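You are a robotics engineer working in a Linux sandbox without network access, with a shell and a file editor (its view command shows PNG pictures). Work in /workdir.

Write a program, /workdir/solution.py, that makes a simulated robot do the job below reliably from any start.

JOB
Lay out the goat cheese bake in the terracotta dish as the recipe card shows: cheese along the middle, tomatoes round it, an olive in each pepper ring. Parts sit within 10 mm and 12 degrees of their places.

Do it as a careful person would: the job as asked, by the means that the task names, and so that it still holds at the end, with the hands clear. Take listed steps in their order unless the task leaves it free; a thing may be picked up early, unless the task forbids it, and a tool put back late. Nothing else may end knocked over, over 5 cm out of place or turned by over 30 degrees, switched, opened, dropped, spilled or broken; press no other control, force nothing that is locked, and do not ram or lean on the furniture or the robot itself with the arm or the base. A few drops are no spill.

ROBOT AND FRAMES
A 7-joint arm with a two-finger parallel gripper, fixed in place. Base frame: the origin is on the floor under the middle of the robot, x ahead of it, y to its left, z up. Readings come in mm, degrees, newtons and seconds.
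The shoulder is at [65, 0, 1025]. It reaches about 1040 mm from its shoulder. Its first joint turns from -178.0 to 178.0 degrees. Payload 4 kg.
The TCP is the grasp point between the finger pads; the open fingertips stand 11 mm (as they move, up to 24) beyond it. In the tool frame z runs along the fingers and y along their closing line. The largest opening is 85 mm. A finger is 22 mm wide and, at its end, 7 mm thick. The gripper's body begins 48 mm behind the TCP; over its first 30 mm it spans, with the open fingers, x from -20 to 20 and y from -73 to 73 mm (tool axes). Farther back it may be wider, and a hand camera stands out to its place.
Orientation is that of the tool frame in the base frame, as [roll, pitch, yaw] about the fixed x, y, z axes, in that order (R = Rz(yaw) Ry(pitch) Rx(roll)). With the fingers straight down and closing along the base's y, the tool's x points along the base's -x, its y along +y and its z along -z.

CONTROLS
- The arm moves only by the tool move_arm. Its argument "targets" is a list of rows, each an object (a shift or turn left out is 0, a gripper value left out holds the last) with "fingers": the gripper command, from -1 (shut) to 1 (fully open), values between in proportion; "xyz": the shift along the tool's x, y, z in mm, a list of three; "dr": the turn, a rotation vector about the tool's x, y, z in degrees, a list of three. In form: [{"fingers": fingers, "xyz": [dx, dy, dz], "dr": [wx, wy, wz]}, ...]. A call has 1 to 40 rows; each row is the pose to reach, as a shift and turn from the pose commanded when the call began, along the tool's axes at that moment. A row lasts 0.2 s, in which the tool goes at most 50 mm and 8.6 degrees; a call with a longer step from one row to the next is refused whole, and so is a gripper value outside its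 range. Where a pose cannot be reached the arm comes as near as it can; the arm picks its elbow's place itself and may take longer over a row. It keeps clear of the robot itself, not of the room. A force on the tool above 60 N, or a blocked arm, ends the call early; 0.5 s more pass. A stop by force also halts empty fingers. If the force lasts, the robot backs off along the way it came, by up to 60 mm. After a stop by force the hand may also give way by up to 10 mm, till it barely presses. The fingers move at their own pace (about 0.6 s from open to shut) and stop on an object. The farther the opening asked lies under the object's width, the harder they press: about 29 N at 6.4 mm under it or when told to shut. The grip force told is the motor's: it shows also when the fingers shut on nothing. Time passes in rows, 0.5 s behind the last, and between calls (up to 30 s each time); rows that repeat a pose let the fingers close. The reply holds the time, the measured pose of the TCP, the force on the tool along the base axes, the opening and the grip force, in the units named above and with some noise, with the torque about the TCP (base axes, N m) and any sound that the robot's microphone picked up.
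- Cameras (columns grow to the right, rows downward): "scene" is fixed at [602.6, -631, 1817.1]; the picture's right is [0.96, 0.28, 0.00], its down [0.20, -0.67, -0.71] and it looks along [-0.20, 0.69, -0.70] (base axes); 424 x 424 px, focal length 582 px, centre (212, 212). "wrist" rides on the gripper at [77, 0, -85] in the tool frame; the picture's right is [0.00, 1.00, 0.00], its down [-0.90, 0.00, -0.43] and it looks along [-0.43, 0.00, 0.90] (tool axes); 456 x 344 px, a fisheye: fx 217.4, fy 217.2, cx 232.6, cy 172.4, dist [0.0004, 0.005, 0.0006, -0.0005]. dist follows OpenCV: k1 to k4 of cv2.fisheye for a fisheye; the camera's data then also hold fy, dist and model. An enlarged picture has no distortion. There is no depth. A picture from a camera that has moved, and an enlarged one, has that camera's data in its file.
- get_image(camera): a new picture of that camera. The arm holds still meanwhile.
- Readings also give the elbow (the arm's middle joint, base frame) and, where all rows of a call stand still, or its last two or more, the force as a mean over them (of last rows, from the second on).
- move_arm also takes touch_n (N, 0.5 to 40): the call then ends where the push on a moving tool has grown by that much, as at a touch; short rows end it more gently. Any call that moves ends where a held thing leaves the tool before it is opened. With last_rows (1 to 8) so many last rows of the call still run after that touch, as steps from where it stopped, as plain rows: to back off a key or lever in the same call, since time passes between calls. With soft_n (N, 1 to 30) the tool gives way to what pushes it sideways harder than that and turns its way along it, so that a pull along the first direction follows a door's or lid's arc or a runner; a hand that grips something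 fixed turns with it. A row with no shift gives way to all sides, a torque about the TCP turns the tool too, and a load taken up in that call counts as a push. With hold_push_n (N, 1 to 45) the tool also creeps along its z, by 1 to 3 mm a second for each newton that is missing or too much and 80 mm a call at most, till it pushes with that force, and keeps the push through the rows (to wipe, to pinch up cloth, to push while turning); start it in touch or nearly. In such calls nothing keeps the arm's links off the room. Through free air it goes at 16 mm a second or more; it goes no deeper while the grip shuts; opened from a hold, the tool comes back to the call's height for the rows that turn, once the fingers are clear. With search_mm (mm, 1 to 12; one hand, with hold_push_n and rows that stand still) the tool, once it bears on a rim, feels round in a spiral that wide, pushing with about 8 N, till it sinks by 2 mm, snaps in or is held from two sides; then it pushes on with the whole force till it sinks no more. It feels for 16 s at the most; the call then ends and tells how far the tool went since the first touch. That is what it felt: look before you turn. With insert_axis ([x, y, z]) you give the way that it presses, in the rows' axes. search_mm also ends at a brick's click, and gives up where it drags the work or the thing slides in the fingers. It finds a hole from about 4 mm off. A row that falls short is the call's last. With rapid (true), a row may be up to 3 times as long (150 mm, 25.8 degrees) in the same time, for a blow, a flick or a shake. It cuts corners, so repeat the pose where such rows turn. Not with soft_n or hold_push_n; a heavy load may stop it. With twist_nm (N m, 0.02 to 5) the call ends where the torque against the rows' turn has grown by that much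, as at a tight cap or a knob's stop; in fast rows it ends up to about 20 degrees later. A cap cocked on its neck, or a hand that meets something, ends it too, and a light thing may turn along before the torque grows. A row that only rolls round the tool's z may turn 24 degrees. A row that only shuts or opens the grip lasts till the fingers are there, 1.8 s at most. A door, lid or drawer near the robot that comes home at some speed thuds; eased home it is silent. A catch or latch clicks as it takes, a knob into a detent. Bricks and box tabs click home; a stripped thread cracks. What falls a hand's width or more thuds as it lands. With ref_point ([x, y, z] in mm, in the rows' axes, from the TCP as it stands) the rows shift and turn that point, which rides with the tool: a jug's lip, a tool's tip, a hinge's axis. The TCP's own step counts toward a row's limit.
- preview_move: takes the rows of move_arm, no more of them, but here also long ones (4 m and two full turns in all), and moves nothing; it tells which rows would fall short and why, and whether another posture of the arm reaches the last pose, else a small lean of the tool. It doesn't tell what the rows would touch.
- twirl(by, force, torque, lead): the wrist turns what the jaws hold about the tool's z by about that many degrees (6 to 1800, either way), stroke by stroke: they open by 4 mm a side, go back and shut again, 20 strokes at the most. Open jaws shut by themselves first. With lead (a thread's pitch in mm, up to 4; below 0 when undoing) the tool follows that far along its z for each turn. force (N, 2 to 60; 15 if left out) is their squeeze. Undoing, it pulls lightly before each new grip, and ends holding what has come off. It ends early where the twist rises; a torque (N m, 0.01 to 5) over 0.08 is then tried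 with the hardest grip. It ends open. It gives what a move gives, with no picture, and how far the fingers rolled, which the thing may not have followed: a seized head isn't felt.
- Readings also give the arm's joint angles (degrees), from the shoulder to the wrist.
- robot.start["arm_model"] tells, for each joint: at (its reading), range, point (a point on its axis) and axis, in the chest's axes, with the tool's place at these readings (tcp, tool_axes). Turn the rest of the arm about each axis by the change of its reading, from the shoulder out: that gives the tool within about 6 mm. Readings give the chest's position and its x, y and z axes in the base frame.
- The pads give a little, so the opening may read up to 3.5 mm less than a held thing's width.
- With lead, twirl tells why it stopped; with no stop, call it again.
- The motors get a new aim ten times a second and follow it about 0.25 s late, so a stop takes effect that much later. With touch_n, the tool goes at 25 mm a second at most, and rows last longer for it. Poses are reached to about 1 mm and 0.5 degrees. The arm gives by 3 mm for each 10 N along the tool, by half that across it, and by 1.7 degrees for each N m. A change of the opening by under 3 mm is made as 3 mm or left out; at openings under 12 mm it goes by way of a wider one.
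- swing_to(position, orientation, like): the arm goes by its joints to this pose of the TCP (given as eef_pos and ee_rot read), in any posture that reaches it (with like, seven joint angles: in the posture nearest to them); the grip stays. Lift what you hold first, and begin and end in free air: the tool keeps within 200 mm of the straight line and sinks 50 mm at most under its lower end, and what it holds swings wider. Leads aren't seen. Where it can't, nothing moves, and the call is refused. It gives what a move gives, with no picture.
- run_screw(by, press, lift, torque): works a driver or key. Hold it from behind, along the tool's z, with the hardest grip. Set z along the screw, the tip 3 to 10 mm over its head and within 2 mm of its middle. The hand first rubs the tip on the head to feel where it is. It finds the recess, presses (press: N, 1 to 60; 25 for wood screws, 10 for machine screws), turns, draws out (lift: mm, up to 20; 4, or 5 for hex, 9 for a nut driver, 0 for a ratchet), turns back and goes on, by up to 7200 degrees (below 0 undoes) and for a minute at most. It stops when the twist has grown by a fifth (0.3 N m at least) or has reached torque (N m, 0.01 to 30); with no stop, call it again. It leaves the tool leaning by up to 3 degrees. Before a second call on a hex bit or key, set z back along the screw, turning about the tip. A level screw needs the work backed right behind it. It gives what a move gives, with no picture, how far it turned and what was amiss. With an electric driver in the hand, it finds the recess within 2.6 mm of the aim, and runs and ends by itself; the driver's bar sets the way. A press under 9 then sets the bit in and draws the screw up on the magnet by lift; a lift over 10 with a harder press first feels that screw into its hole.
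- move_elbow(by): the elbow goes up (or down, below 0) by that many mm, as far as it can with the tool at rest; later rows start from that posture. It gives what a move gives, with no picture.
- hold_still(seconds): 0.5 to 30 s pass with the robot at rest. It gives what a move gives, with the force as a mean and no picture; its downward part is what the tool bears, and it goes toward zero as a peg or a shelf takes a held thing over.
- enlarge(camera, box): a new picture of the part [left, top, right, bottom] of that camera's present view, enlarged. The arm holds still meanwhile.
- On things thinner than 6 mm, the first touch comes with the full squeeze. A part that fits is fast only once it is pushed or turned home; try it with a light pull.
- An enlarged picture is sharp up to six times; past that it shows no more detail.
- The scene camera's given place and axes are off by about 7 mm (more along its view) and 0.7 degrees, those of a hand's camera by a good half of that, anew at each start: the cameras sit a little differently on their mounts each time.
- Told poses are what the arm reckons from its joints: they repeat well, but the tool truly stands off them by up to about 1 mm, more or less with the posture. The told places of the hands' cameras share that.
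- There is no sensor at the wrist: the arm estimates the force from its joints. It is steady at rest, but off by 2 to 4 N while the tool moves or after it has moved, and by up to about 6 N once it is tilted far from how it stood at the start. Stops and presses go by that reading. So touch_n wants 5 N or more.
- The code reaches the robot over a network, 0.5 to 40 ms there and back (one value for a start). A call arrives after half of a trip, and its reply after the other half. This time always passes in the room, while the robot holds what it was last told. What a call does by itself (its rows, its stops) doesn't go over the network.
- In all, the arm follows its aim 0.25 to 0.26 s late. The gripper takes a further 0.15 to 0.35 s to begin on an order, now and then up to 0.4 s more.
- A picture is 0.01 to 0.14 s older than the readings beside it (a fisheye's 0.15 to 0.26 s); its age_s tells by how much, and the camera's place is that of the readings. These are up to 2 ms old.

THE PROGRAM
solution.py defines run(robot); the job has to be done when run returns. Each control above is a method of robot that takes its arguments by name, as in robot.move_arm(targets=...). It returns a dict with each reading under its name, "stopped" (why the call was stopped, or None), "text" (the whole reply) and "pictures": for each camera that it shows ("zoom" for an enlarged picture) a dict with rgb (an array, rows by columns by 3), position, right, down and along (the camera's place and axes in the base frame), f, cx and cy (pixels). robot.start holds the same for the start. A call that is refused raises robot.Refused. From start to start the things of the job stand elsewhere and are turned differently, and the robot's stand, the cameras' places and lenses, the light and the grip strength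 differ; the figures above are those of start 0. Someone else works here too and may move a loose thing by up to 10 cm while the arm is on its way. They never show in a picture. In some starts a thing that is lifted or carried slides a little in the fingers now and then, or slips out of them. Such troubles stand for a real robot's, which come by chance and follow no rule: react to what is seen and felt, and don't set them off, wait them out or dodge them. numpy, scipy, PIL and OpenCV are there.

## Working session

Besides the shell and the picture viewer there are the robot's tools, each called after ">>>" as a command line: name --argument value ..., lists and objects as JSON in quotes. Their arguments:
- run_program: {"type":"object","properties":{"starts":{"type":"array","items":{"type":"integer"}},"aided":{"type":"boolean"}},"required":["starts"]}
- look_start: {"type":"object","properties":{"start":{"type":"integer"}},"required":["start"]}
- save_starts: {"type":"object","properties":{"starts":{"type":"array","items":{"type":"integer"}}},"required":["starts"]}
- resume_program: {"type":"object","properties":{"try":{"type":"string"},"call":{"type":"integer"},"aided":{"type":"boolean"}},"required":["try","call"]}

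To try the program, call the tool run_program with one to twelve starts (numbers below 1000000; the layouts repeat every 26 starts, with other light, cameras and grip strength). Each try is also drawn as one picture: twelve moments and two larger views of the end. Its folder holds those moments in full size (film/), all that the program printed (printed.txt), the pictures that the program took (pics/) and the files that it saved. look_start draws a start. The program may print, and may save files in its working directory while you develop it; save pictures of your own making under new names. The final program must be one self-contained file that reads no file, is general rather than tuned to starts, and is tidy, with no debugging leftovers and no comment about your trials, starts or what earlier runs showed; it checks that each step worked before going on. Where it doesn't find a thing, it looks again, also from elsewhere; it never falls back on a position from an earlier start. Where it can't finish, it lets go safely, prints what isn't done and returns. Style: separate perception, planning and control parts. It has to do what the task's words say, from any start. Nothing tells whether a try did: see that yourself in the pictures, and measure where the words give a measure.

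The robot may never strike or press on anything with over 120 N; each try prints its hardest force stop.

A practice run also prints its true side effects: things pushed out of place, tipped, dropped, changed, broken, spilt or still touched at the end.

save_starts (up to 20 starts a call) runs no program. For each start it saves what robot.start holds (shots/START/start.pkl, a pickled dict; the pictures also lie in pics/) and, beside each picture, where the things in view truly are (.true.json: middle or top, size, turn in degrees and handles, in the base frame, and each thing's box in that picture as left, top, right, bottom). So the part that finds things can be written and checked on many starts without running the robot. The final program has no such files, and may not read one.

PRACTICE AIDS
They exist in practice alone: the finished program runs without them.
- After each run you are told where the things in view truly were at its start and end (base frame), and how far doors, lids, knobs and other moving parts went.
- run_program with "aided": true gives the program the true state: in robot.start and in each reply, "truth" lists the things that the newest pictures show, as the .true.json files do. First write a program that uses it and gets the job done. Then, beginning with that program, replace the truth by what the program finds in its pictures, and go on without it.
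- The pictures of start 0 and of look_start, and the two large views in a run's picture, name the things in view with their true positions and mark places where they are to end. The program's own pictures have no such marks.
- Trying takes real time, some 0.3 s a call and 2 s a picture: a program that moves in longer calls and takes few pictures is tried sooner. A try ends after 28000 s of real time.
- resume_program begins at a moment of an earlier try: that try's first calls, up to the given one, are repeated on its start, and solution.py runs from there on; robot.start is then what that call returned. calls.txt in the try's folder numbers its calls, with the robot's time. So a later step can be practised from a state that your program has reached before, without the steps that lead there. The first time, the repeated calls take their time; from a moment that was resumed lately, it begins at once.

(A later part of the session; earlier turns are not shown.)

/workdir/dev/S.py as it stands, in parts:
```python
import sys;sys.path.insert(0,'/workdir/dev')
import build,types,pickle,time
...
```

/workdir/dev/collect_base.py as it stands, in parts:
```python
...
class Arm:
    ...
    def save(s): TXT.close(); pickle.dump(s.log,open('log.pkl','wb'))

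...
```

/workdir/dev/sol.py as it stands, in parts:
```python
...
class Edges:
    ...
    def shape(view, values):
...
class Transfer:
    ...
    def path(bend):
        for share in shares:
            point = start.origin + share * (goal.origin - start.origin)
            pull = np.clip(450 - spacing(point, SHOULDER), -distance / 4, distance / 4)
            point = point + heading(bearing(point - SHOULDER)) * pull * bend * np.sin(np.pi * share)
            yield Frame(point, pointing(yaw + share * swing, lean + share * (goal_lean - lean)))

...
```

View /workdir/runs/011_start0/film.png

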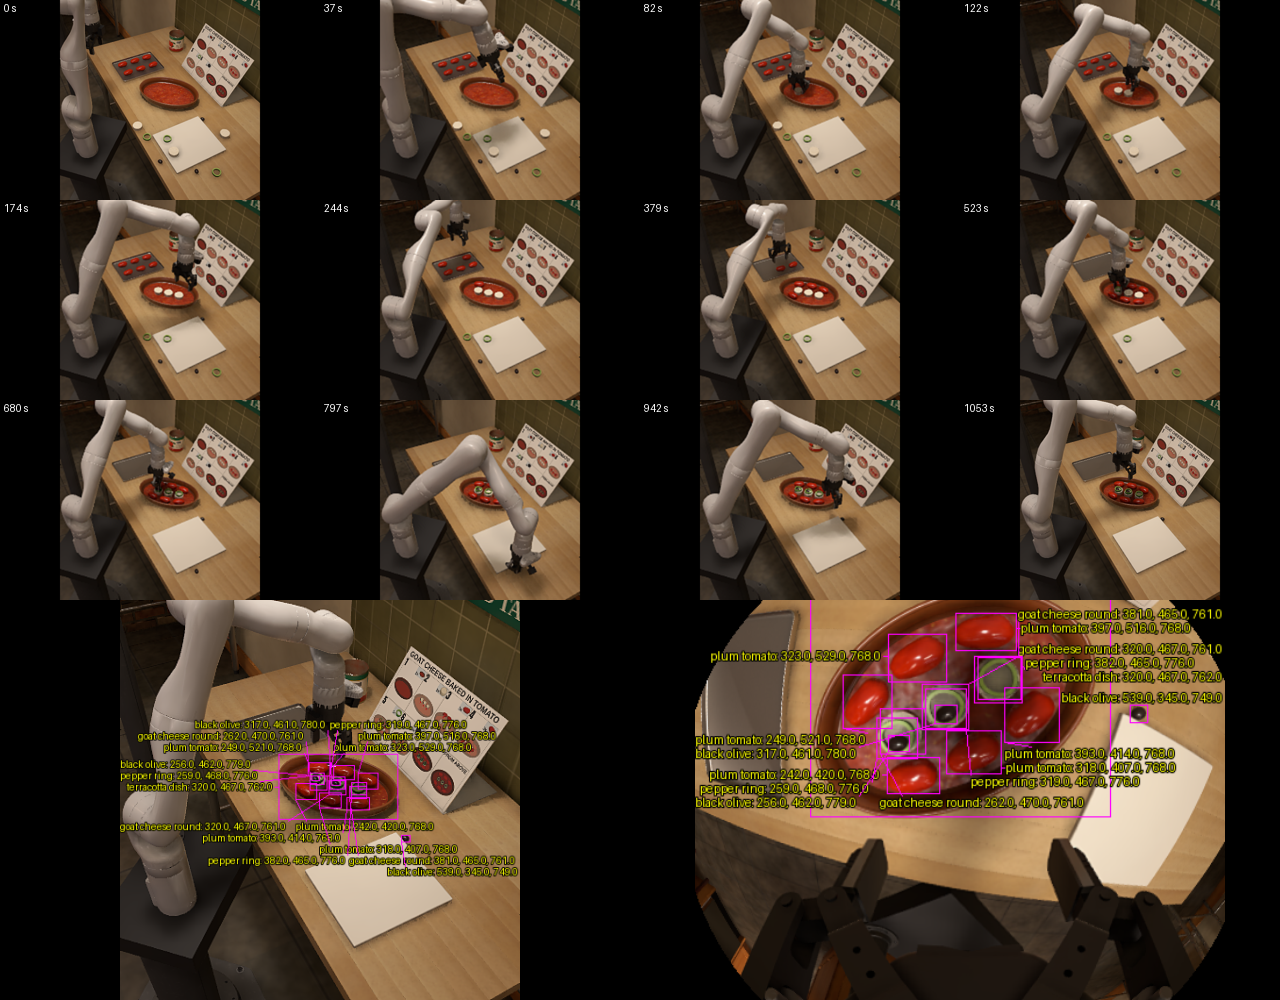

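```bash
cd /workdir; awk '$1>=39 && $1<=89' runs/011_start0/trace.txt | cut -c1-190; echo ......; awk '$1>=614 && $1<=692' runs/011_start0/trace.txt | grep -v recheck| cut -c1-190
```

```text
  39.7   #23 move_arm 9  [554.9, 114.7, 1085.5] F [-0.6, 1.0, 1.8] op 85.2/85.0 g 0.1 j7 9.7 
  39.7   #24 pic 9 overview
  39.7 find_parts cheese round (663,280)0.91 (237,202)0.87 (451,92)0.54
  39.7 find_parts tomato (33,702)0.95 (91,762)0.95 (35,582)0.95 (-26,644)0.95 (93,640)0.95 (153,700)0.95 (223,926)0.66 (307,418)0.35
  39.7 find_parts pepper ring (303,154)1.29 (657,58)1.28 (401,162)0.70 (247,992)0.33 (287,972)0.27 (223,978)0.26
  39.7 find_parts olive (409,36)0.86 (539,344)0.83 (573,36)0.83
  39.7 ==== FILL cheese round at (-60, 0) in the dish
  53.3   #25 move_arm 10  [593.6, 247.4, 911.4] F [-1.5, -0.9, 2.3] op 85.2/85.0 g 0.0 j7 11.8 
  53.3   #26 pic 10 inspect
  53.3 find_parts cheese round (663,280)0.86
  53.3   #27 pic 11 inspect
  55.0   #28 move_arm 6  [636.6, 156.5, 910.5] F [-1.5, 0.2, 1.4] op 85.2/85.0 g 0.0 j7 21.0 
  55.0   #29 pic 12 inspect
  55.0 measure_part cheese [663.4 280.  749.8] yaw 0 tilt 7 sc 0.88 | err [ 1.4  2.  -0.2] dyaw 0 truetilt 0
  55.0 find_parts cheese round (663,279)0.86
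  55.0 find_parts tomato 
  55.0 find_parts pepper ring 
  55.0 find_parts olive (545,341)0.61 (633,249)0.42
  55.0 plan_transfer w 48.0 open 64.0 cost 0.0 pick tilt 0 tw 5 put tilt 0 tw 5 room 25.2 26.4
  57.9   #30 move_arm 7  [663.6, 280.7, 832.9] F [-1.2, 0.0, 0.7] op 64.3/64.0 g 0.1 j7 14.1 
  59.0   #31 move_arm 3  [662.7, 279.3, 821.7] F [-1.7, 0.4, 1.9] op 64.3/64.0 g 0.1 j7 14.6 
  59.0   #32 pic 13 pick
  59.0 recheck_part cheese [663.1 279.6 750.7] yaw 0 tilt 1 sc 0.88 | err [1.1 1.6 0.7] dyaw 0 truetilt 0
  62.4   #33 move_arm 14 T [663.8, 280.0, 765.9] F [-1.1, -0.8, 1.9] op 64.0/64.0 g 0.1 j7 15.0 
  63.9   #34 move_arm 3  [663.8, 280.0, 766.1] F [-1.2, -0.7, 2.2] op 47.5/47.3 g 0.5 j7 15.1 
  65.0   #35 move_arm 3  [663.5, 280.3, 766.2] F [-0.8, 0.2, 2.5] op 51.6/51.3 g 0.0 j7 14.9 
  66.3   #36 move_arm 3  [663.5, 280.4, 766.4] F [-1.0, 0.2, 2.8] op 47.5/46.2 g 2.1 j7 15.0 
  67.4   #37 move_arm 3  [663.5, 280.4, 766.4] F [-0.9, 0.1, 2.4] op 50.4/50.2 g 0.1 j7 15.0 
  68.9   #38 move_arm 3  [663.4, 280.1, 766.5] F [-1.0, 0.0, 2.6] op 47.2/45.5 g 4.7 j7 15.0 
  70.4   #39 move_arm 5  [664.2, 280.4, 774.3] F [-1.6, 0.4, 1.1] op 47.2/45.5 g 5.0 j7 15.6 
  71.9   #40 move_arm 5  [664.0, 280.4, 839.7] F [-1.6, -0.6, 0.6] op 47.2/45.5 g 4.7 j7 14.4 
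  76.8   #41 move_arm 22  [260.9, 470.4, 848.3] F [0.2, -0.4, 1.8] op 47.2/45.5 g 4.7 j7 14.0 
  76.8   #42 pic 14 put
  76.8   #43 pic 15 follow_dish
  76.8 measure_dish [321.4 468.1] -2.7 | err [1.4 1.1] -0.7 sup 0.70
  78.4   #44 move_arm 5  [261.4, 471.1, 808.1] F [-1.1, -0.2, 2.2] op 47.2/45.5 g 4.8 j7 14.8 
  80.9   #45 move_arm 10 T [261.0, 470.4, 777.7] F [-1.2, 0.5, 3.3] op 47.2/45.5 g 4.4 j7 16.7 
  82.2   #46 move_arm 3  [260.9, 470.4, 777.7] F [-1.3, 0.3, 2.1] op 55.9/56.0 g 0.1 j7 16.4 
  83.7   #47 move_arm 5  [261.2, 470.2, 817.6] F [-2.8, -0.2, 1.9] op 55.9/56.0 g 0.1 j7 15.3 
  85.0   #48 move_arm 4  [261.3, 470.3, 863.0] F [-2.5, -0.2, 1.2] op 84.8/85.0 g 0.1 j7 14.3 
  86.7   #49 move_arm 6  [289.0, 409.6, 947.9] F [-0.9, 1.0, 1.7] op 84.8/85.0 g 0.1 j7 8.9 
  86.7   #50 pic 16 check_dish
  86.7 measure_dish [321.3 467.9] -2.4 | err [1.3 0.9] -0.4 sup 0.89
  86.7   #51 pic 17 check_dish
  88.4   #52 move_arm 6  [377.2, 361.2, 947.5] F [-1.1, -1.1, 1.8] op 84.8/85.0 g 0.1 j7 23.6 
  88.4   #53 pic 18 check_dish
  88.4 recheck_part cheese [261.6 470.4 762.6] yaw -108 tilt 3 sc 0.59 | err [1.6 2.4 1.6] dyaw 0 truetilt 0
  88.4 measure_part cheese [262.6 469.7 765.1] yaw 0 tilt 5 sc 0.69 | err [2.6 1.7 4.1] dyaw 0 truetilt 0
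  88.4 RESULT cheese round at (-60, 0) in the dish [1.8 0. ]
  88.4 ==== FILL cheese round at (0, 0) in the dish
......
 614.1   #448 move_arm 6  [376.5, 360.7, 948.1] F [-1.5, -1.1, 0.7] op 85.2/85.0 g 0.0 j7 20.4 
 614.1   #449 pic 138 check_dish
 614.1 measure_part cheese [260.1 469.2 759.5] yaw -0 tilt 7 sc 0.78 | err [ 0.1  1.2 -1.5] dyaw 0 truetilt 0
 614.1 measure_part pepper [382.4 466.5 775.5] yaw 0 tilt 3 sc 0.70 | err [ 0.4  1.5 -0.5] dyaw 0 truetilt 0
 614.1 RESULT pepper ring at (60, 0) in the dish [1.7 0. ]
 614.1 ==== FILL olive at (-60, 0) in the dish
 619.3   #450 move_arm 13  [334.3, 27.8, 910.2] F [-1.6, 0.2, 1.4] op 85.2/85.0 g 0.1 j7 7.6 
 619.3   #451 pic 139 inspect
 619.3 find_parts olive (405,36)0.86
 619.3   #452 pic 140 inspect
 621.1   #453 move_arm 6  [343.5, -71.9, 909.4] F [-1.2, 0.4, 2.1] op 85.2/85.0 g 0.1 j7 32.8 
 621.1   #454 pic 141 inspect
 621.1 measure_part olive [403.9  34.7 747. ] yaw 168 tilt 0 sc 0.92 | err [ 0.9  0.7 -1. ] dyaw -1 truetilt 0
 621.1 find_parts cheese round 
 621.1 find_parts tomato 
 621.1 find_parts pepper ring 
 621.1 find_parts olive (403,34)0.86
 621.1 plan_transfer w 17.6 open 33.6 cost 0.0 pick tilt 0 tw -18 put tilt 0 tw -70 room 10.0 7.7
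 623.3   #455 move_arm 7  [404.3, 34.8, 833.3] F [-1.5, 0.2, 1.7] op 33.6/33.6 g 0.1 j7 9.9 
 624.4   #456 move_arm 3  [403.9, 34.5, 825.4] F [-1.2, -0.4, 2.7] op 33.6/33.6 g 0.1 j7 10.0 
 624.4   #457 pic 142 pick
 627.7   #458 move_arm 14 T [404.2, 34.9, 769.4] F [-0.8, -0.8, 1.7] op 33.6/33.6 g 0.1 j7 19.7 
 629.2   #459 move_arm 3  [404.2, 34.9, 769.5] F [-0.8, -1.0, 1.9] op 17.6/16.9 g 2.5 j7 19.7 
 630.3   #460 move_arm 3  [404.2, 34.9, 769.5] F [-0.8, -0.9, 1.8] op 21.1/20.9 g 0.1 j7 19.7 
 632.3   #461 move_arm 3  [404.2, 34.9, 769.6] F [-0.7, -0.9, 1.7] op 16.3/16.2 g 0.1 j7 19.7 stopped in row 3: the held thing left the tool; the commanded pose is now the measured one
 633.4   #462 move_arm 3  [404.2, 34.9, 769.7] F [-0.9, -1.0, 1.7] op 20.4/20.2 g 0.1 j7 19.7 
 634.9   #463 move_arm 3  [404.2, 34.9, 769.7] F [-0.7, -1.0, 1.7] op 15.6/15.1 g 0.4 j7 19.7 
 636.0   #464 move_arm 3  [404.2, 34.9, 769.6] F [-0.8, -0.8, 1.8] op 19.6/19.1 g 0.1 j7 19.7 
 637.3   #465 move_arm 3  [404.2, 34.9, 769.7] F [-1.0, -0.9, 1.7] op 15.1/14.0 g 3.8 j7 19.7 
 638.8   #466 move_arm 5  [404.2, 34.5, 777.7] F [-0.6, -1.6, 0.8] op 15.1/14.0 g 3.7 j7 18.7 
 640.3   #467 move_arm 5  [403.9, 34.8, 843.4] F [-1.2, -0.9, 1.0] op 15.1/14.0 g 3.6 j7 9.5 
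 645.2   #468 move_arm 22  [262.0, 468.9, 852.1] F [-1.9, 0.0, 2.2] op 15.1/14.0 g 3.4 j7 -47.6 
 646.5   #469 move_elbow 0  [262.0, 469.2, 852.3] F [-0.6, -0.8, 2.3] op 15.1/14.0 g 3.5 j7 -57.3 
 646.5   #470 pic 143 put
 646.5   #471 pic 144 follow_dish
 646.5 measure_dish [321.8 468.7] -2.7 | err [1.8 1.7] -0.7 sup 0.74
 647.7   #472 move_arm 3  [260.9, 469.0, 837.0] F [0.1, 0.0, 1.5] op 15.1/14.0 g 3.4 j7 -56.6 
 650.2   #473 move_arm 10 T [261.1, 469.3, 807.4] F [-0.2, -1.0, 1.7] op 15.1/14.0 g 3.8 j7 -56.3 
 651.7   #474 move_arm 3  [261.0, 469.3, 807.5] F [-0.3, -1.7, 1.5] op 25.9/25.6 g 0.0 j7 -56.6 
 653.2   #475 move_arm 5  [260.4, 469.3, 848.1] F [0.1, -0.3, 1.8] op 25.9/25.6 g 0.0 j7 -57.8 
 654.8   #476 move_arm 3  [260.3, 469.6, 862.7] F [-1.0, 0.0, 0.9] op 85.2/85.0 g 0.1 j7 -58.1 
 658.3   #477 move_arm 15  [290.1, 408.4, 948.1] F [-0.6, 0.4, 0.9] op 85.2/85.0 g 0.1 j7 1.7 
 658.3   #478 pic 145 check_dish
 658.3 measure_dish [321.  468.1] -2.5 | err [1.  1.1] -0.5 sup 0.87
 658.3   #479 pic 146 check_dish
 660.1   #480 move_arm 6  [376.7, 361.4, 947.1] F [-2.0, 0.5, 0.5] op 85.2/85.0 g 0.0 j7 15.7 
 660.1   #481 pic 147 check_dish
 660.1 measure_part cheese [259.6 468.9 759. ] yaw -0 tilt 8 sc 0.75 | err [-0.4  0.9 -2. ] dyaw 0 truetilt 0
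 660.1 measure_part olive [259.9 461.9 779.5] yaw 170 tilt 0 sc 0.56 | err [ 0.9  0.9 -0.5] dyaw -4 truetilt 45
 660.1 RESULT olive at (-60, 0) in the dish [8.9 7.4]
 660.1 ==== FILL olive at (-60, 0) in the dish
 663.2   #482 move_arm 7  [230.4, 391.1, 934.9] F [-0.9, 1.1, 2.1] op 85.2/85.0 g 0.0 j7 0.2 
 663.2   #483 pic 148 inspect
 663.2   #484 pic 149 inspect
 665.0   #485 move_arm 6  [322.7, 353.1, 935.3] F [-1.2, 1.2, 1.2] op 85.2/85.0 g 0.1 j7 14.8 
 665.0   #486 pic 150 inspect
 665.0 measure_part olive [259.9 461.8 779.2] yaw 173 tilt 0 sc 0.69 | err [ 0.9  0.8 -0.8] dyaw -1 truetilt 45
 665.0 find_parts cheese round 
 665.0 find_parts tomato (245,521)0.78 (389,417)0.68 (319,411)0.59 (211,415)0.54 (251,429)0.46 (321,515)0.45 (389,505)0.43 (353,491)0.33
 665.0 find_parts pepper ring (261,469)1.09 (325,469)1.00 (389,467)0.91 (359,467)0.29 (293,465)0.28
 665.0 find_parts olive 
 665.0 plan_transfer w 17.6 open 33.6 cost 11.1 pick tilt 0 tw -74 put tilt 0 tw -70 room 5.1 16.5
 668.9   #487 move_arm 15  [260.3, 461.5, 861.3] F [-1.0, -0.2, 2.0] op 33.6/33.6 g 0.1 j7 -61.2 
 670.0   #488 move_arm 3  [260.2, 461.4, 861.4] F [-2.0, -0.4, 1.2] op 33.6/33.6 g 0.1 j7 -61.9 
 670.0   #489 pic 151 pick
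 673.1   #490 move_arm 13 T [259.4, 462.4, 806.8] F [-0.5, 0.2, 2.8] op 33.6/33.6 g 0.1 j7 -60.2 
 674.6   #491 move_arm 3  [259.4, 462.5, 806.8] F [-0.7, 0.1, 2.8] op 16.8/16.9 g 0.1 j7 -60.2 
 675.9   #492 move_arm 3  [259.4, 462.5, 806.9] F [-0.6, 0.1, 2.7] op 20.8/20.9 g 0.0 j7 -60.2 
 677.4   #493 move_arm 3  [259.5, 462.5, 806.9] F [-0.7, 0.2, 2.7] op 15.6/15.8 g 0.1 j7 -60.2 
 678.9   #494 move_arm 3  [259.5, 462.5, 806.9] F [-0.8, 0.2, 2.6] op 19.6/19.8 g 0.0 j7 -60.2 
 680.4   #495 move_arm 3  [259.5, 462.5, 806.9] F [-0.7, 0.2, 2.6] op 14.8/14.7 g 0.0 j7 -60.2 
 681.7   #496 move_arm 3  [259.5, 462.5, 806.9] F [-0.7, 0.2, 2.7] op 18.8/18.7 g 0.1 j7 -60.2 
 683.2   #497 move_arm 3  [259.5, 462.5, 806.9] F [-0.7, 0.2, 2.7] op 13.7/13.6 g 0.0 j7 -60.2 
 684.3   #498 move_arm 3  [259.5, 462.5, 806.9] F [-0.5, 0.2, 2.6] op 17.6/17.6 g 0.0 j7 -60.2 
 685.6   #499 move_arm 3  [259.5, 462.6, 807.1] F [-0.9, -0.4, 2.8] op 13.2/12.5 g 1.2 j7 -60.2 
 686.7   #500 move_arm 3  [259.5, 462.6, 807.1] F [-0.9, -0.4, 2.5] op 16.8/16.5 g 0.1 j7 -60.2 
 688.2   #501 move_arm 3  [259.5, 462.6, 807.3] F [-0.9, -0.5, 2.7] op 12.8/11.8 g 0.9 j7 -60.2 
 689.4   #502 move_arm 3  [259.4, 462.9, 806.3] F [-0.7, -0.3, 1.7] op 15.6/15.8 g 0.1 j7 -60.2 
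 689.4 TROUBLE the fingers closed on nothing
 690.9   #503 move_arm 3  [259.4, 462.9, 806.3] F [-0.7, -0.3, 1.7] op 23.6/23.6 g 0.1 j7 -60.2 
```

```bash
cd /workdir; cat dev/show.py; cat dev/data.py | head -30; cat > dev/pic.py <<'E'
import sys,pickle,numpy as np,cv2
sys.path.insert(0,'/workdir/dev')
from PIL import Image
d=sys.argv[1];L=pickle.load(open(f'/workdir/runs/{d}/log.pkl','rb'))
cols=int(sys.argv[2]);S=int(sys.argv[3]);idx=[]
for a in sys.argv[4:]:
    idx+= [int(a)] if a.isdigit() else [i for i,e in enumerate(L) if e['tag']==a]
rows=(len(idx)+cols-1)//cols
W=np.zeros((rows*S,cols*S,3),np.uint8)
for k,i in enumerate(idx):
    im=L[i]['cam']['rgb'];s=S/max(im.shape[:2]);im=cv2.resize(im,None,fx=s,fy=s,interpolation=cv2.INTER_AREA if s<1 else cv2.INTER_CUBIC)[:S,:S].copy()
    cv2.putText(im,f"{i} {L[i]['tag']}",(3,14),0,.45,(255,255,0),1)
    W[k//cols*S:k//cols*S+im.shape[0],k%cols*S:k%cols*S+im.shape[1]]=im
Image.fromarray(W).save('/workdir/view/a.png')
E
python3 dev/pic.py 011_start0 4 330 140 141 142 143 146 147 149 150 151 put | head
```

```text
import sys,pickle,numpy as np
from PIL import Image,ImageDraw
def tile(ims,cols,sc=1,out='view/a.png',labels=None):
    ims=[Image.fromarray(np.ascontiguousarray(i).astype(np.uint8)).convert('RGB') for i in ims]
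    ims=[i.resize((int(i.width*sc),int(i.height*sc)),Image.LANCZOS) for i in ims]
    w=max(i.width for i in ims);h=max(i.height for i in ims)
    M=Image.new('RGB',(w*cols,h*((len(ims)+cols-1)//cols)))
    for k,i in enumerate(ims):
        if labels: ImageDraw.Draw(i).text((2,2),str(labels[k]),fill='cyan')
        M.paste(i,(k%cols*w,k//cols*h))
    M.save(out)
if __name__=='__main__':
    tags=sys.argv[1].split(',');L=[e for f in sys.argv[4:] for e in pickle.load(open(f+'/log.pkl','rb')) if e['tag'] in tags]
    tile([e['cam']['rgb'] for e in L],int(sys.argv[2]),float(sys.argv[3]))
import pickle,glob,numpy as np
def logs(pats=('runs/008_*','runs/009_*')):
    return {f.split('/')[1].split('start')[1]:pickle.load(open(f,'rb')) for p in pats for f in sorted(glob.glob(p+'/log.pkl'))}
```

View /workdir/view/a.png

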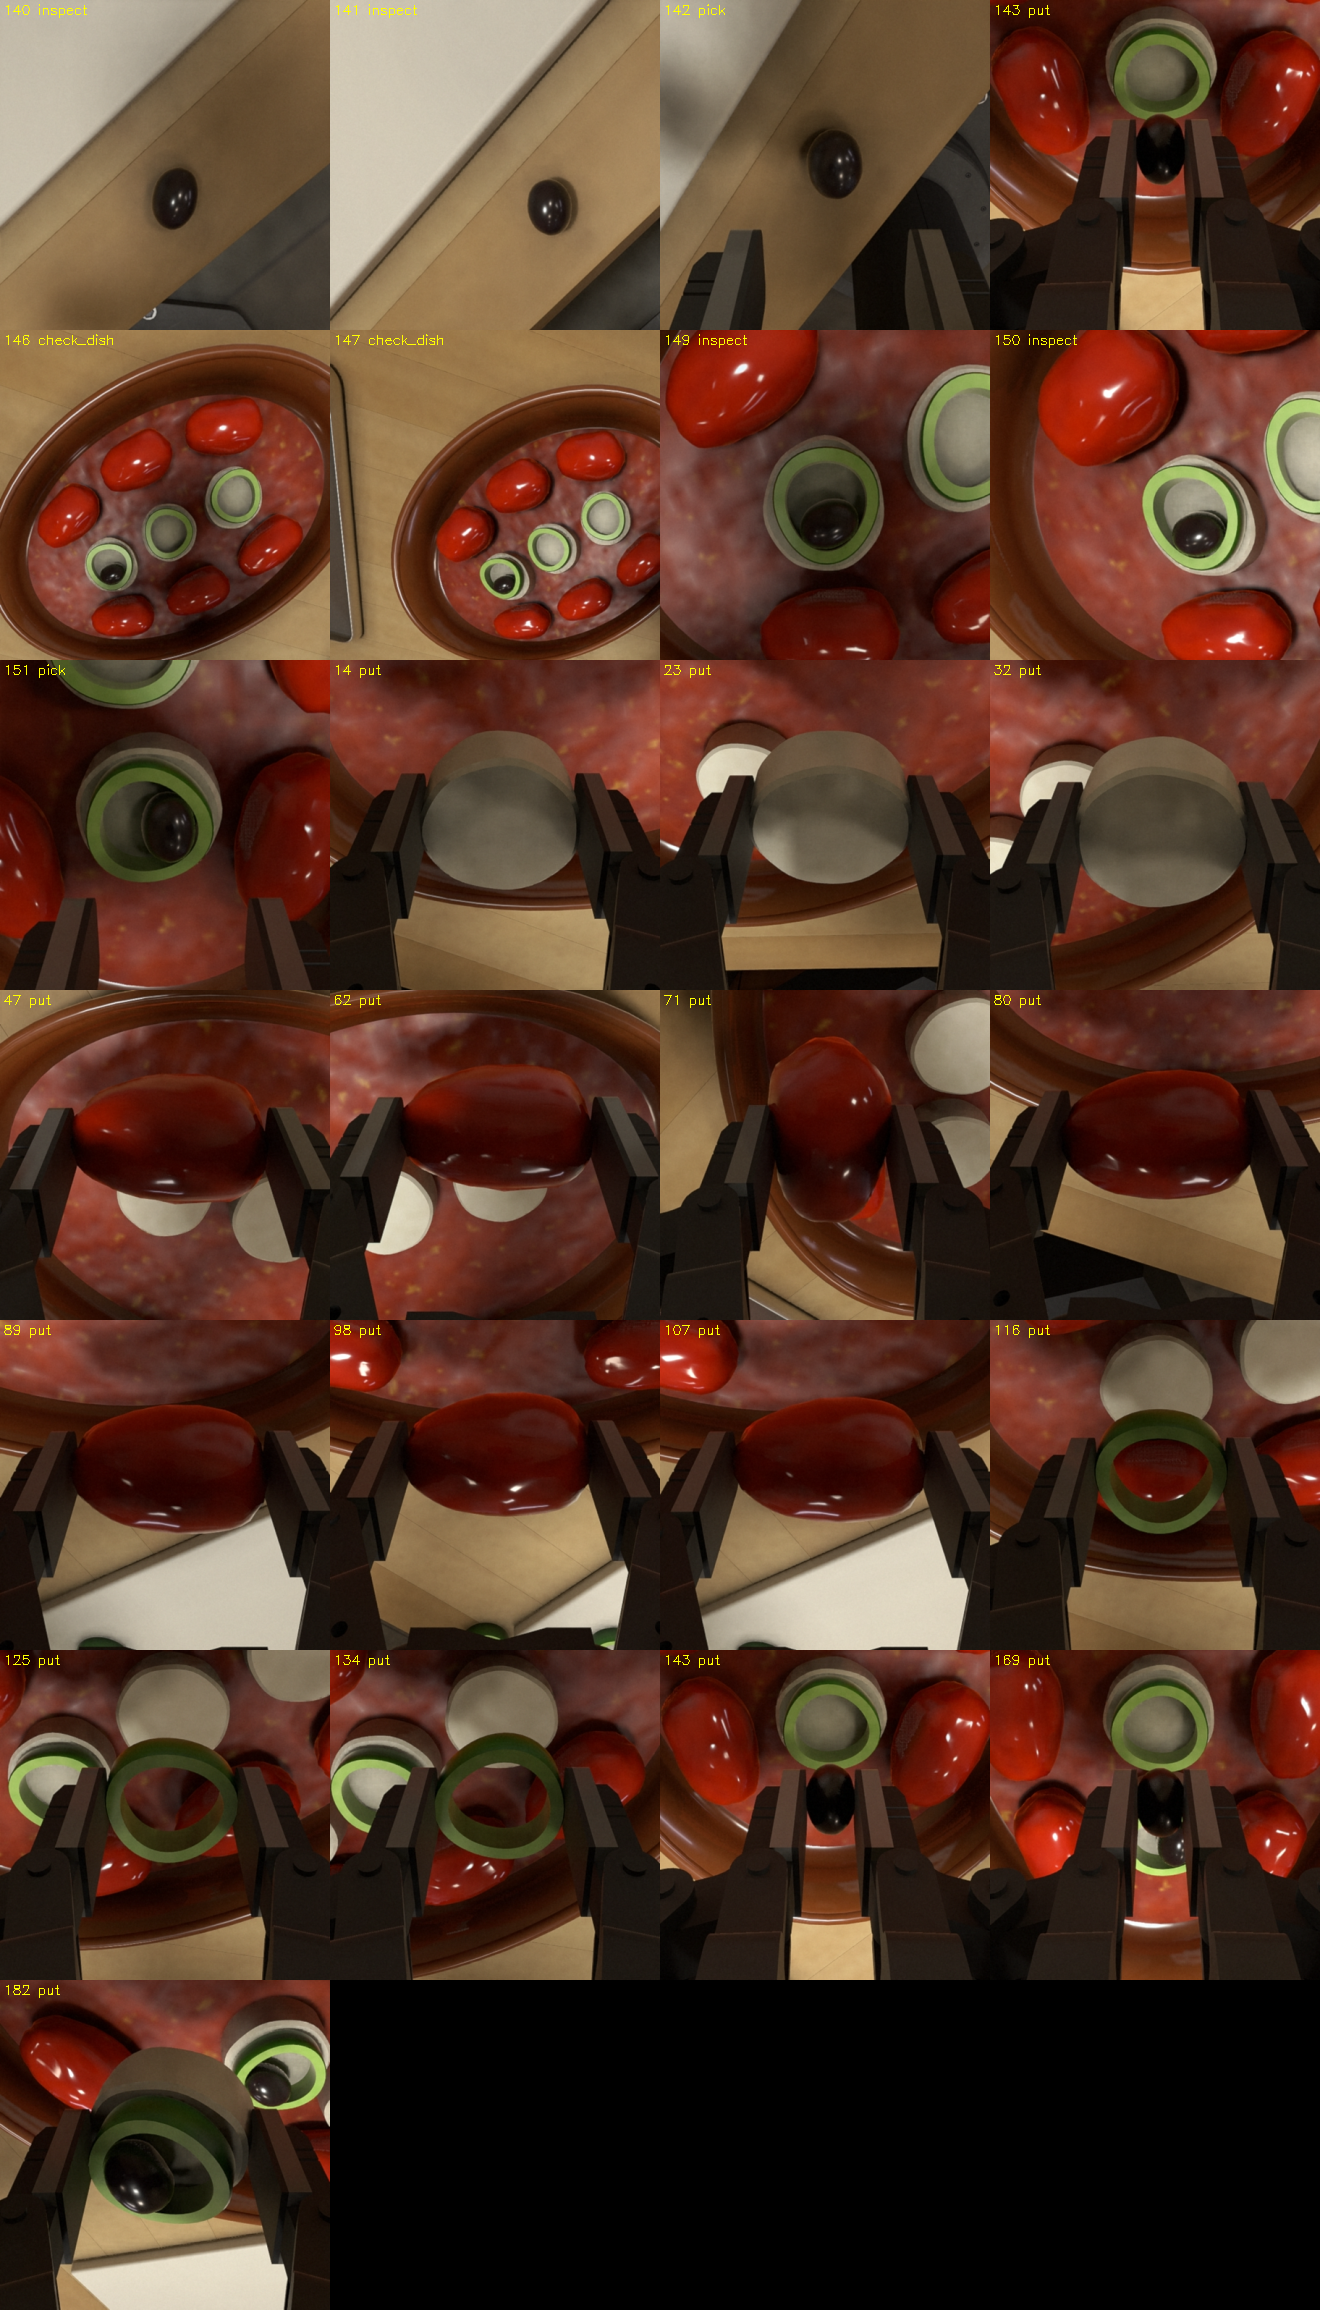

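```bash
cd /workdir; python3 - <<'E'
import pickle,json,glob
L=pickle.load(open('runs/011_start0/log.pkl','rb'))
for i in [140,142,143,145,151,152,162,163,164,165,166,167,168,169,171]:
    print(i,L[i]['tag'],L[i]['op'],[(t['centre'],t['yaw'],t['tilt'],t['size']) for t in L[i]['truth'] if 'olive' in t['name']])
s=set()
for k in range(26):
    for f in glob.glob(f'shots/{k}/pics/*scene*.true.json'):
        for t in json.load(open(f))['things']:
            if 'olive' in t['name']: s.add((t['tilt'],t['centre'][2],k))
print(sorted(s))
print(L[143]['truth'][0])
E
awk '$1>=750 && $1<=812' runs/011_start0/trace.txt | grep -v recheck| grep -v find_parts | cut -c1-190
```

```text
140 inspect 85.2 [([571.0, 33.0, 748.0], -62.0, 125, [23.0, 18.0, 17.0]), ([403.0, 34.0, 748.0], 169.0, 0, [23.0, 18.0, 17.0]), ([539.0, 345.0, 749.0], -11.0, 19, [23.0, 18.0, 17.0])]
142 pick 33.6 [([571.0, 33.0, 748.0], -62.0, 125, [23.0, 18.0, 17.0]), ([403.0, 34.0, 748.0], 169.0, 0, [23.0, 18.0, 17.0]), ([539.0, 345.0, 749.0], -11.0, 19, [23.0, 18.0, 17.0])]
143 put 15.1 [([571.0, 33.0, 748.0], -62.0, 125, [23.0, 18.0, 17.0]), ([261.0, 469.0, 831.0], 177.0, 0, [23.0, 18.0, 17.0]), ([539.0, 345.0, 749.0], -11.0, 19, [23.0, 18.0, 17.0])]
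145 check_dish 85.2 [([571.0, 33.0, 748.0], -62.0, 125, [23.0, 18.0, 17.0]), ([259.0, 461.0, 780.0], 174.0, 45, [23.0, 18.0, 17.0]), ([539.0, 345.0, 749.0], -11.0, 19, [23.0, 18.0, 17.0])]
151 pick 33.6 [([571.0, 33.0, 748.0], -62.0, 125, [23.0, 18.0, 17.0]), ([259.0, 461.0, 780.0], 174.0, 45, [23.0, 18.0, 17.0]), ([539.0, 345.0, 749.0], -11.0, 19, [23.0, 18.0, 17.0])]
152 inspect 85.2 [([571.0, 33.0, 748.0], -62.0, 125, [23.0, 18.0, 17.0]), ([259.0, 463.0, 780.0], 172.0, 45, [23.0, 18.0, 17.0]), ([539.0, 345.0, 749.0], -11.0, 19, [23.0, 18.0, 17.0])]
162 inspect 84.8 [([571.0, 33.0, 748.0], -62.0, 125, [23.0, 18.0, 17.0]), ([259.0, 463.0, 780.0], 168.0, 45, [23.0, 18.0, 17.0]), ([539.0, 345.0, 749.0], -11.0, 19, [23.0, 18.0, 17.0])]
163 inspect 84.8 [([571.0, 33.0, 748.0], -62.0, 125, [23.0, 18.0, 17.0]), ([259.0, 463.0, 780.0], 168.0, 45, [23.0, 18.0, 17.0]), ([539.0, 345.0, 749.0], -11.0, 19, [23.0, 18.0, 17.0])]
164 pick 34.0 [([571.0, 33.0, 748.0], -62.0, 125, [23.0, 18.0, 17.0]), ([259.0, 463.0, 780.0], 168.0, 45, [23.0, 18.0, 17.0]), ([539.0, 345.0, 749.0], -11.0, 19, [23.0, 18.0, 17.0])]
165 inspect 85.2 [([572.0, 35.0, 748.0], -54.0, 125, [23.0, 18.0, 17.0]), ([259.0, 463.0, 780.0], 168.0, 45, [23.0, 18.0, 17.0]), ([539.0, 345.0, 749.0], -11.0, 19, [23.0, 18.0, 17.0])]
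166 inspect 85.2 [([572.0, 35.0, 748.0], -54.0, 125, [23.0, 18.0, 17.0]), ([259.0, 463.0, 780.0], 168.0, 45, [23.0, 18.0, 17.0]), ([539.0, 345.0, 749.0], -11.0, 19, [23.0, 18.0, 17.0])]
167 inspect 85.2 [([572.0, 35.0, 748.0], -54.0, 125, [23.0, 18.0, 17.0]), ([259.0, 463.0, 780.0], 168.0, 45, [23.0, 18.0, 17.0]), ([539.0, 345.0, 749.0], -11.0, 19, [23.0, 18.0, 17.0])]
168 pick 33.6 [([572.0, 35.0, 748.0], -54.0, 125, [23.0, 18.0, 17.0]), ([259.0, 463.0, 780.0], 168.0, 45, [23.0, 18.0, 17.0]), ([539.0, 345.0, 749.0], -11.0, 19, [23.0, 18.0, 17.0])]
169 put 14.4 [([319.0, 468.0, 830.0], -4.0, 103, [23.0, 18.0, 17.0]), ([259.0, 463.0, 780.0], 168.0, 45, [23.0, 18.0, 17.0]), ([539.0, 345.0, 749.0], -11.0, 19, [23.0, 18.0, 17.0])]
171 check_dish 85.2 [([317.0, 461.0, 780.0], -11.0, 58, [23.0, 18.0, 17.0]), ([259.0, 463.0, 780.0], 168.0, 45, [23.0, 18.0, 17.0]), ([539.0, 345.0, 749.0], -11.0, 19, [23.0, 18.0, 17.0])]
[(0, 748.0, 0), (0, 748.0, 1), (0, 748.0, 2), (0, 748.0, 3), (0, 748.0, 4), (0, 748.0, 5), (0, 748.0, 6), (0, 748.0, 7), (0, 748.0, 8), (0, 748.0, 9), (0, 748.0, 10), (0, 748.0, 11), (0, 748.0, 12), (0, 748.0, 13), (0, 748.0, 14), (0, 748.0, 15), (0, 748.0, 16), (0, 748.0, 17), (0, 748.0, 18), (0, 748.0, 19), (0, 748.0, 20), (0, 748.0, 22), (0, 748.0, 23), (0, 748.0, 24), (0, 748.0, 25), (0, 760.0, 1), (0, 760.0, 3), (0, 760.0, 4), (0, 760.0, 5), (0, 760.0, 6), (0, 760.0, 8), (0, 760.0, 9), (0, 760.0, 10), (0, 760.0, 11), (0, 760.0, 12), (0, 760.0, 13), (0, 760.0, 14), (0, 760.0, 15), (0, 760.0, 16), (0, 760.0, 17), (0, 760.0, 18), (0, 760.0, 20), (0, 760.0, 21), (0, 760.0, 22), (0, 760.0, 23), (0, 760.0, 24), (19, 749.0, 0), (53, 749.0, 7), (75, 749.0, 15), (104, 748.0, 2), (125, 748.0, 0), (125, 748.0, 20)]
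{'name': 'terracotta dish', 'centre': [320.0, 467.0, 762.0], 'size': [341.0, 218.0, 43.0], 'yaw': -2.0, 'tilt': 0, 'foot_top_z': [740.0, 783.0]}
 750.2   #548 move_arm 6  [503.8, -69.7, 908.9] F [-1.2, 1.3, 1.6] op 84.8/85.0 g 0.0 j7 25.4 
 750.2   #549 pic 163 inspect
 750.2 measure_part olive [572.   33.2 746.7] yaw 122 tilt 0 sc 0.76 | err [ 1.   0.2 -1.3] dyaw 4 truetilt 125
 750.2 plan_transfer w 17.6 open 33.6 cost 0.0 pick tilt 0 tw -61 put tilt 0 tw -64 room 13.8 7.7
 753.6   #550 move_arm 13  [572.2, 33.5, 833.4] F [-1.7, -0.6, 0.4] op 34.0/33.6 g 0.0 j7 -37.7 
 754.9   #551 move_elbow 0  [572.3, 33.5, 833.6] F [-0.8, -1.2, 1.5] op 34.0/33.6 g 0.1 j7 -47.5 
 756.0   #552 move_arm 3  [571.8, 33.3, 825.2] F [0.1, -0.6, 1.8] op 34.0/33.6 g 0.1 j7 -46.8 
 756.0   #553 pic 164 pick
 759.3   #554 move_arm 14 T [572.0, 33.0, 770.0] F [-1.3, -0.5, 1.4] op 34.0/33.6 g 0.0 j7 -44.9 
 760.8   #555 move_arm 3  [572.0, 33.0, 770.0] F [-1.2, -0.4, 1.4] op 16.8/16.9 g 0.0 j7 -44.9 
 762.1   #556 move_arm 3  [572.0, 33.1, 770.0] F [-1.3, -0.5, 1.5] op 20.8/20.9 g 0.1 j7 -44.9 
 763.6   #557 move_arm 3  [572.0, 33.1, 770.0] F [-1.3, -0.4, 1.5] op 16.3/15.8 g 1.0 j7 -44.9 
 764.8   #558 move_arm 3  [572.0, 33.0, 770.1] F [-1.3, -0.5, 1.5] op 19.6/19.8 g 0.1 j7 -44.9 
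 767.0   #559 move_arm 3  [572.0, 33.1, 770.0] F [-1.2, -0.4, 1.4] op 13.7/15.1 g 28.9 j7 -44.9 
 767.6   #560 move_arm 5  [572.7, 33.6, 773.5] F [-0.1, 0.3, 0.1] op 24.4/15.1 g 0.1 j7 -45.1 stopped in row 2: the held thing left the tool; the commanded pose is now the measured one
 769.1   #561 move_arm 5  [572.8, 33.3, 838.4] F [-2.6, 0.4, 1.5] op 15.6/15.1 g 0.1 j7 -47.1 
 769.1 TROUBLE the olive slipped out
 770.6   #562 move_arm 3  [572.8, 33.3, 838.5] F [-2.6, 0.3, 1.7] op 23.6/23.6 g 0.2 j7 -47.1 
 772.1   #563 move_arm 5  [572.4, 33.0, 878.1] F [-0.7, 0.1, 1.0] op 23.6/23.6 g 0.1 j7 -48.3 
 772.1 ==== FILL olive at (0, 0) in the dish
 775.2   #564 move_arm 13  [496.2, 28.2, 904.4] F [-1.7, -0.3, 0.9] op 85.2/85.0 g 0.1 j7 3.0 
 775.2   #565 pic 165 inspect
 775.2   #566 pic 166 inspect
 777.0   #567 move_arm 6  [501.8, -72.2, 903.2] F [-1.5, 0.8, 1.6] op 85.2/85.0 g 0.1 j7 16.5 
 777.0   #568 pic 167 inspect
 777.0 measure_part olive [574.2  35.3 747.8] yaw 135 tilt 0 sc 0.54 | err [ 2.2  0.3 -0.2] dyaw 9 truetilt 125
 777.0 plan_transfer w 17.6 open 33.6 cost 0.0 pick tilt 0 tw -49 put tilt 0 tw -64 room 18.3 7.7
 780.1   #569 move_arm 11  [574.2, 36.5, 833.3] F [-1.0, -0.8, 2.2] op 33.6/33.6 g 0.1 j7 -36.2 
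 781.2   #570 move_arm 3  [573.9, 34.9, 825.3] F [-0.8, -0.7, 1.8] op 33.6/33.6 g 0.1 j7 -36.2 
 781.2   #571 pic 168 pick
 784.6   #572 move_arm 14 T [574.8, 35.0, 770.2] F [-2.0, -0.3, 1.8] op 33.6/33.6 g 0.1 j7 -35.0 
 786.1   #573 move_arm 3  [574.9, 34.9, 770.2] F [-1.8, -0.1, 1.6] op 16.3/16.9 g 0.1 j7 -35.0 
 787.4   #574 move_arm 3  [574.9, 34.9, 770.2] F [-1.8, -0.2, 1.6] op 20.4/20.9 g 0.2 j7 -35.0 
 788.7   #575 move_arm 3  [574.9, 34.9, 770.2] F [-2.0, -0.2, 1.6] op 15.6/15.8 g 0.2 j7 -35.0 
 790.2   #576 move_arm 3  [574.9, 34.9, 770.2] F [-1.9, -0.2, 1.6] op 19.6/19.8 g 0.1 j7 -35.0 
 791.5   #577 move_arm 3  [574.9, 34.9, 770.2] F [-2.0, -0.2, 1.7] op 14.8/14.7 g 0.5 j7 -35.0 
 793.0   #578 move_arm 3  [574.9, 34.9, 770.2] F [-1.9, -0.2, 1.7] op 18.8/18.7 g 0.1 j7 -35.0 
 794.5   #579 move_arm 3  [574.9, 34.9, 770.2] F [-1.8, -0.2, 1.7] op 14.4/13.6 g 2.3 j7 -35.0 
 795.6   #580 move_arm 3  [574.9, 34.9, 770.3] F [-1.9, -0.1, 1.7] op 17.2/17.6 g 0.1 j7 -35.0 
 797.4   #581 move_arm 3  [574.9, 34.9, 770.2] F [-1.8, -0.2, 1.8] op 14.4/12.9 g 4.0 j7 -35.0 
 798.7   #582 move_arm 4  [574.6, 34.7, 777.9] F [-1.2, -0.3, 0.6] op 14.4/12.9 g 3.3 j7 -35.2 
 800.2   #583 move_arm 5  [574.7, 35.3, 843.3] F [-0.5, 0.2, 1.6] op 14.4/12.9 g 3.4 j7 -37.0 
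 804.7   #584 move_arm 20  [338.7, 435.5, 850.8] F [0.3, 0.6, 0.9] op 14.4/12.9 g 3.3 j7 -57.2 
 806.0   #585 move_arm 4  [320.1, 468.0, 851.8] F [-1.2, -1.8, 2.2] op 14.4/12.9 g 4.2 j7 -58.8 
 806.0   #586 pic 169 put
 806.0   #587 pic 170 follow_dish
 806.0 measure_dish [322.  468.8] -2.6 | err [2.  1.8] -0.6 sup 0.80
 807.1   #588 move_arm 3  [319.5, 467.5, 838.0] F [0.2, -0.7, 1.5] op 14.4/12.9 g 3.8 j7 -58.0 
 809.6   #589 move_arm 10 T [320.3, 467.7, 807.1] F [-0.6, -1.2, 2.2] op 14.4/12.9 g 3.8 j7 -57.6 
 811.1   #590 move_arm 3  [320.3, 467.7, 807.2] F [-0.7, -1.3, 2.2] op 25.9/25.6 g 0.0 j7 -57.6 
```

```bash
cd /workdir; grep -n 'left the tool' runs/011_start0/trace.txt | cut -c1-150; echo; awk '{for(i=1;i<NF;i++) if($i=="g" && $(i+1)>7) print}' runs/011_start0/trace.txt | cut -c1-150; echo; awk '$1>=824 && $1<=845' runs/011_start0/trace.txt | grep -v recheck| grep -v find_parts | cut -c1-190; grep -n "^559\|^ *559\|^560\|^ *560" runs/011_start0/calls.txt | cut -c1-600; ls runs/011_start0
```

```text
210: 199.2   #137 move_arm 3  [32.7, 699.8, 772.6] F [-3.1, 0.8, 2.3] op 61.6/61.1 g 0.0 j7 60.3 stopped in row 3: the held thing left the tool; the c
388: 344.5   #247 move_arm 3  [-30.2, 642.5, 765.7] F [-1.8, 0.1, 2.1] op 61.2/61.1 g 0.0 j7 30.4 stopped in row 3: the held thing left the tool; the 
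597: 509.7   #371 move_arm 3  [301.6, 152.0, 764.7] F [-1.9, 0.8, 2.2] op 42.0/39.1 g 2.5 j7 13.5 stopped in row 3: the held thing left the tool; the 
652: 551.5   #402 move_arm 3  [657.6, 55.9, 764.9] F [-1.8, -0.4, 1.7] op 39.1/38.0 g 3.0 j7 9.1 stopped in row 3: the held thing left the tool; the c
705: 589.6   #430 move_arm 3  [400.7, 162.3, 776.4] F [-0.3, -0.1, 2.3] op 39.6/38.7 g 0.9 j7 24.1 stopped in row 3: the held thing left the tool; the
707: 592.7   #432 move_arm 3  [400.7, 162.4, 776.6] F [-0.4, 0.2, 2.1] op 39.1/38.0 g 2.8 j7 24.0 stopped in row 3: the held thing left the tool; the 
762: 632.3   #461 move_arm 3  [404.2, 34.9, 769.6] F [-0.7, -0.9, 1.7] op 16.3/16.2 g 0.1 j7 19.7 stopped in row 3: the held thing left the tool; the 
920: 767.6   #560 move_arm 5  [572.7, 33.6, 773.5] F [-0.1, 0.3, 0.1] op 24.4/15.1 g 0.1 j7 -45.1 stopped in row 2: the held thing left the tool; the 
1007: 838.9   #610 move_arm 5  [256.5, 461.7, 789.5] F [-1.7, 0.1, 2.7] op 46.8/46.2 g 1.0 j7 -20.2 stopped in row 5: the held thing left the tool; th

 767.0   #559 move_arm 3  [572.0, 33.1, 770.0] F [-1.2, -0.4, 1.4] op 13.7/15.1 g 28.9 j7 -44.9 
 837.3   #609 move_arm 3  [255.9, 460.4, 780.5] F [-0.9, 1.2, 1.2] op 47.5/46.2 g 7.9 j7 -20.3 

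 824.5   #601 move_arm 6  [322.0, 359.5, 915.6] F [-0.6, 0.4, 1.7] op 85.2/85.0 g 0.1 j7 9.0 
 824.5   #602 pic 176 inspect
 824.5 measure_part cheese [260.5 468.  761.8] yaw 0 tilt 1 sc 0.82 | err [0.5 1.  0.8] dyaw 0 truetilt 0
 824.5 plan_transfer w 48.0 open 57.0 cost 4.4 pick tilt 24 tw -10 put tilt 24 tw -13 room 2.3 1.9
 828.4   #603 move_arm 8  [246.1, 442.0, 833.1] F [-1.4, 1.0, 0.6] op 57.1/57.0 g 0.0 j7 -20.0 
 829.5   #604 move_arm 3  [244.7, 441.0, 830.5] F [-1.6, 0.8, 1.1] op 57.1/57.0 g 0.0 j7 -20.5 
 829.5   #605 pic 177 pick
 832.8   #606 move_arm 14 T [256.0, 460.5, 780.2] F [-0.9, 1.3, 1.3] op 57.1/57.0 g 0.0 j7 -20.3 
 834.3   #607 move_arm 3  [256.0, 460.5, 780.3] F [-0.8, 1.3, 1.5] op 47.5/47.3 g 0.4 j7 -20.3 
 835.4   #608 move_arm 3  [256.0, 460.5, 780.3] F [-0.9, 1.2, 1.3] op 51.6/51.3 g 0.1 j7 -20.3 
 837.3   #609 move_arm 3  [255.9, 460.4, 780.5] F [-0.9, 1.2, 1.2] op 47.5/46.2 g 7.9 j7 -20.3 
 838.9   #610 move_arm 5  [256.5, 461.7, 789.5] F [-1.7, 0.1, 2.7] op 46.8/46.2 g 1.0 j7 -20.2 stopped in row 5: the held thing left the tool; the commanded pose is now the measured one
 840.2   #611 move_arm 4  [256.5, 461.8, 843.9] F [-2.0, 0.7, 1.0] op 46.0/46.2 g 0.0 j7 -19.3 
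 840.2 TROUBLE the cheese round slipped out
 841.7   #612 move_arm 3  [256.2, 461.6, 842.7] F [-2.2, 1.2, 0.6] op 54.0/54.0 g 0.1 j7 -19.3 
 843.2   #613 move_arm 5  [247.6, 447.1, 879.5] F [-1.9, 0.5, 0.9] op 54.0/54.0 g 0.0 j7 -19.0 
 843.2 ==== FILL cheese round at (-60, 0) in the dish
559:559 767.0 s move_arm
560:560 767.6 s move_arm
calls.txt
film
film.png
fits.pkl
log.pkl
pics
printed.txt
solution.py
trace.txt
```

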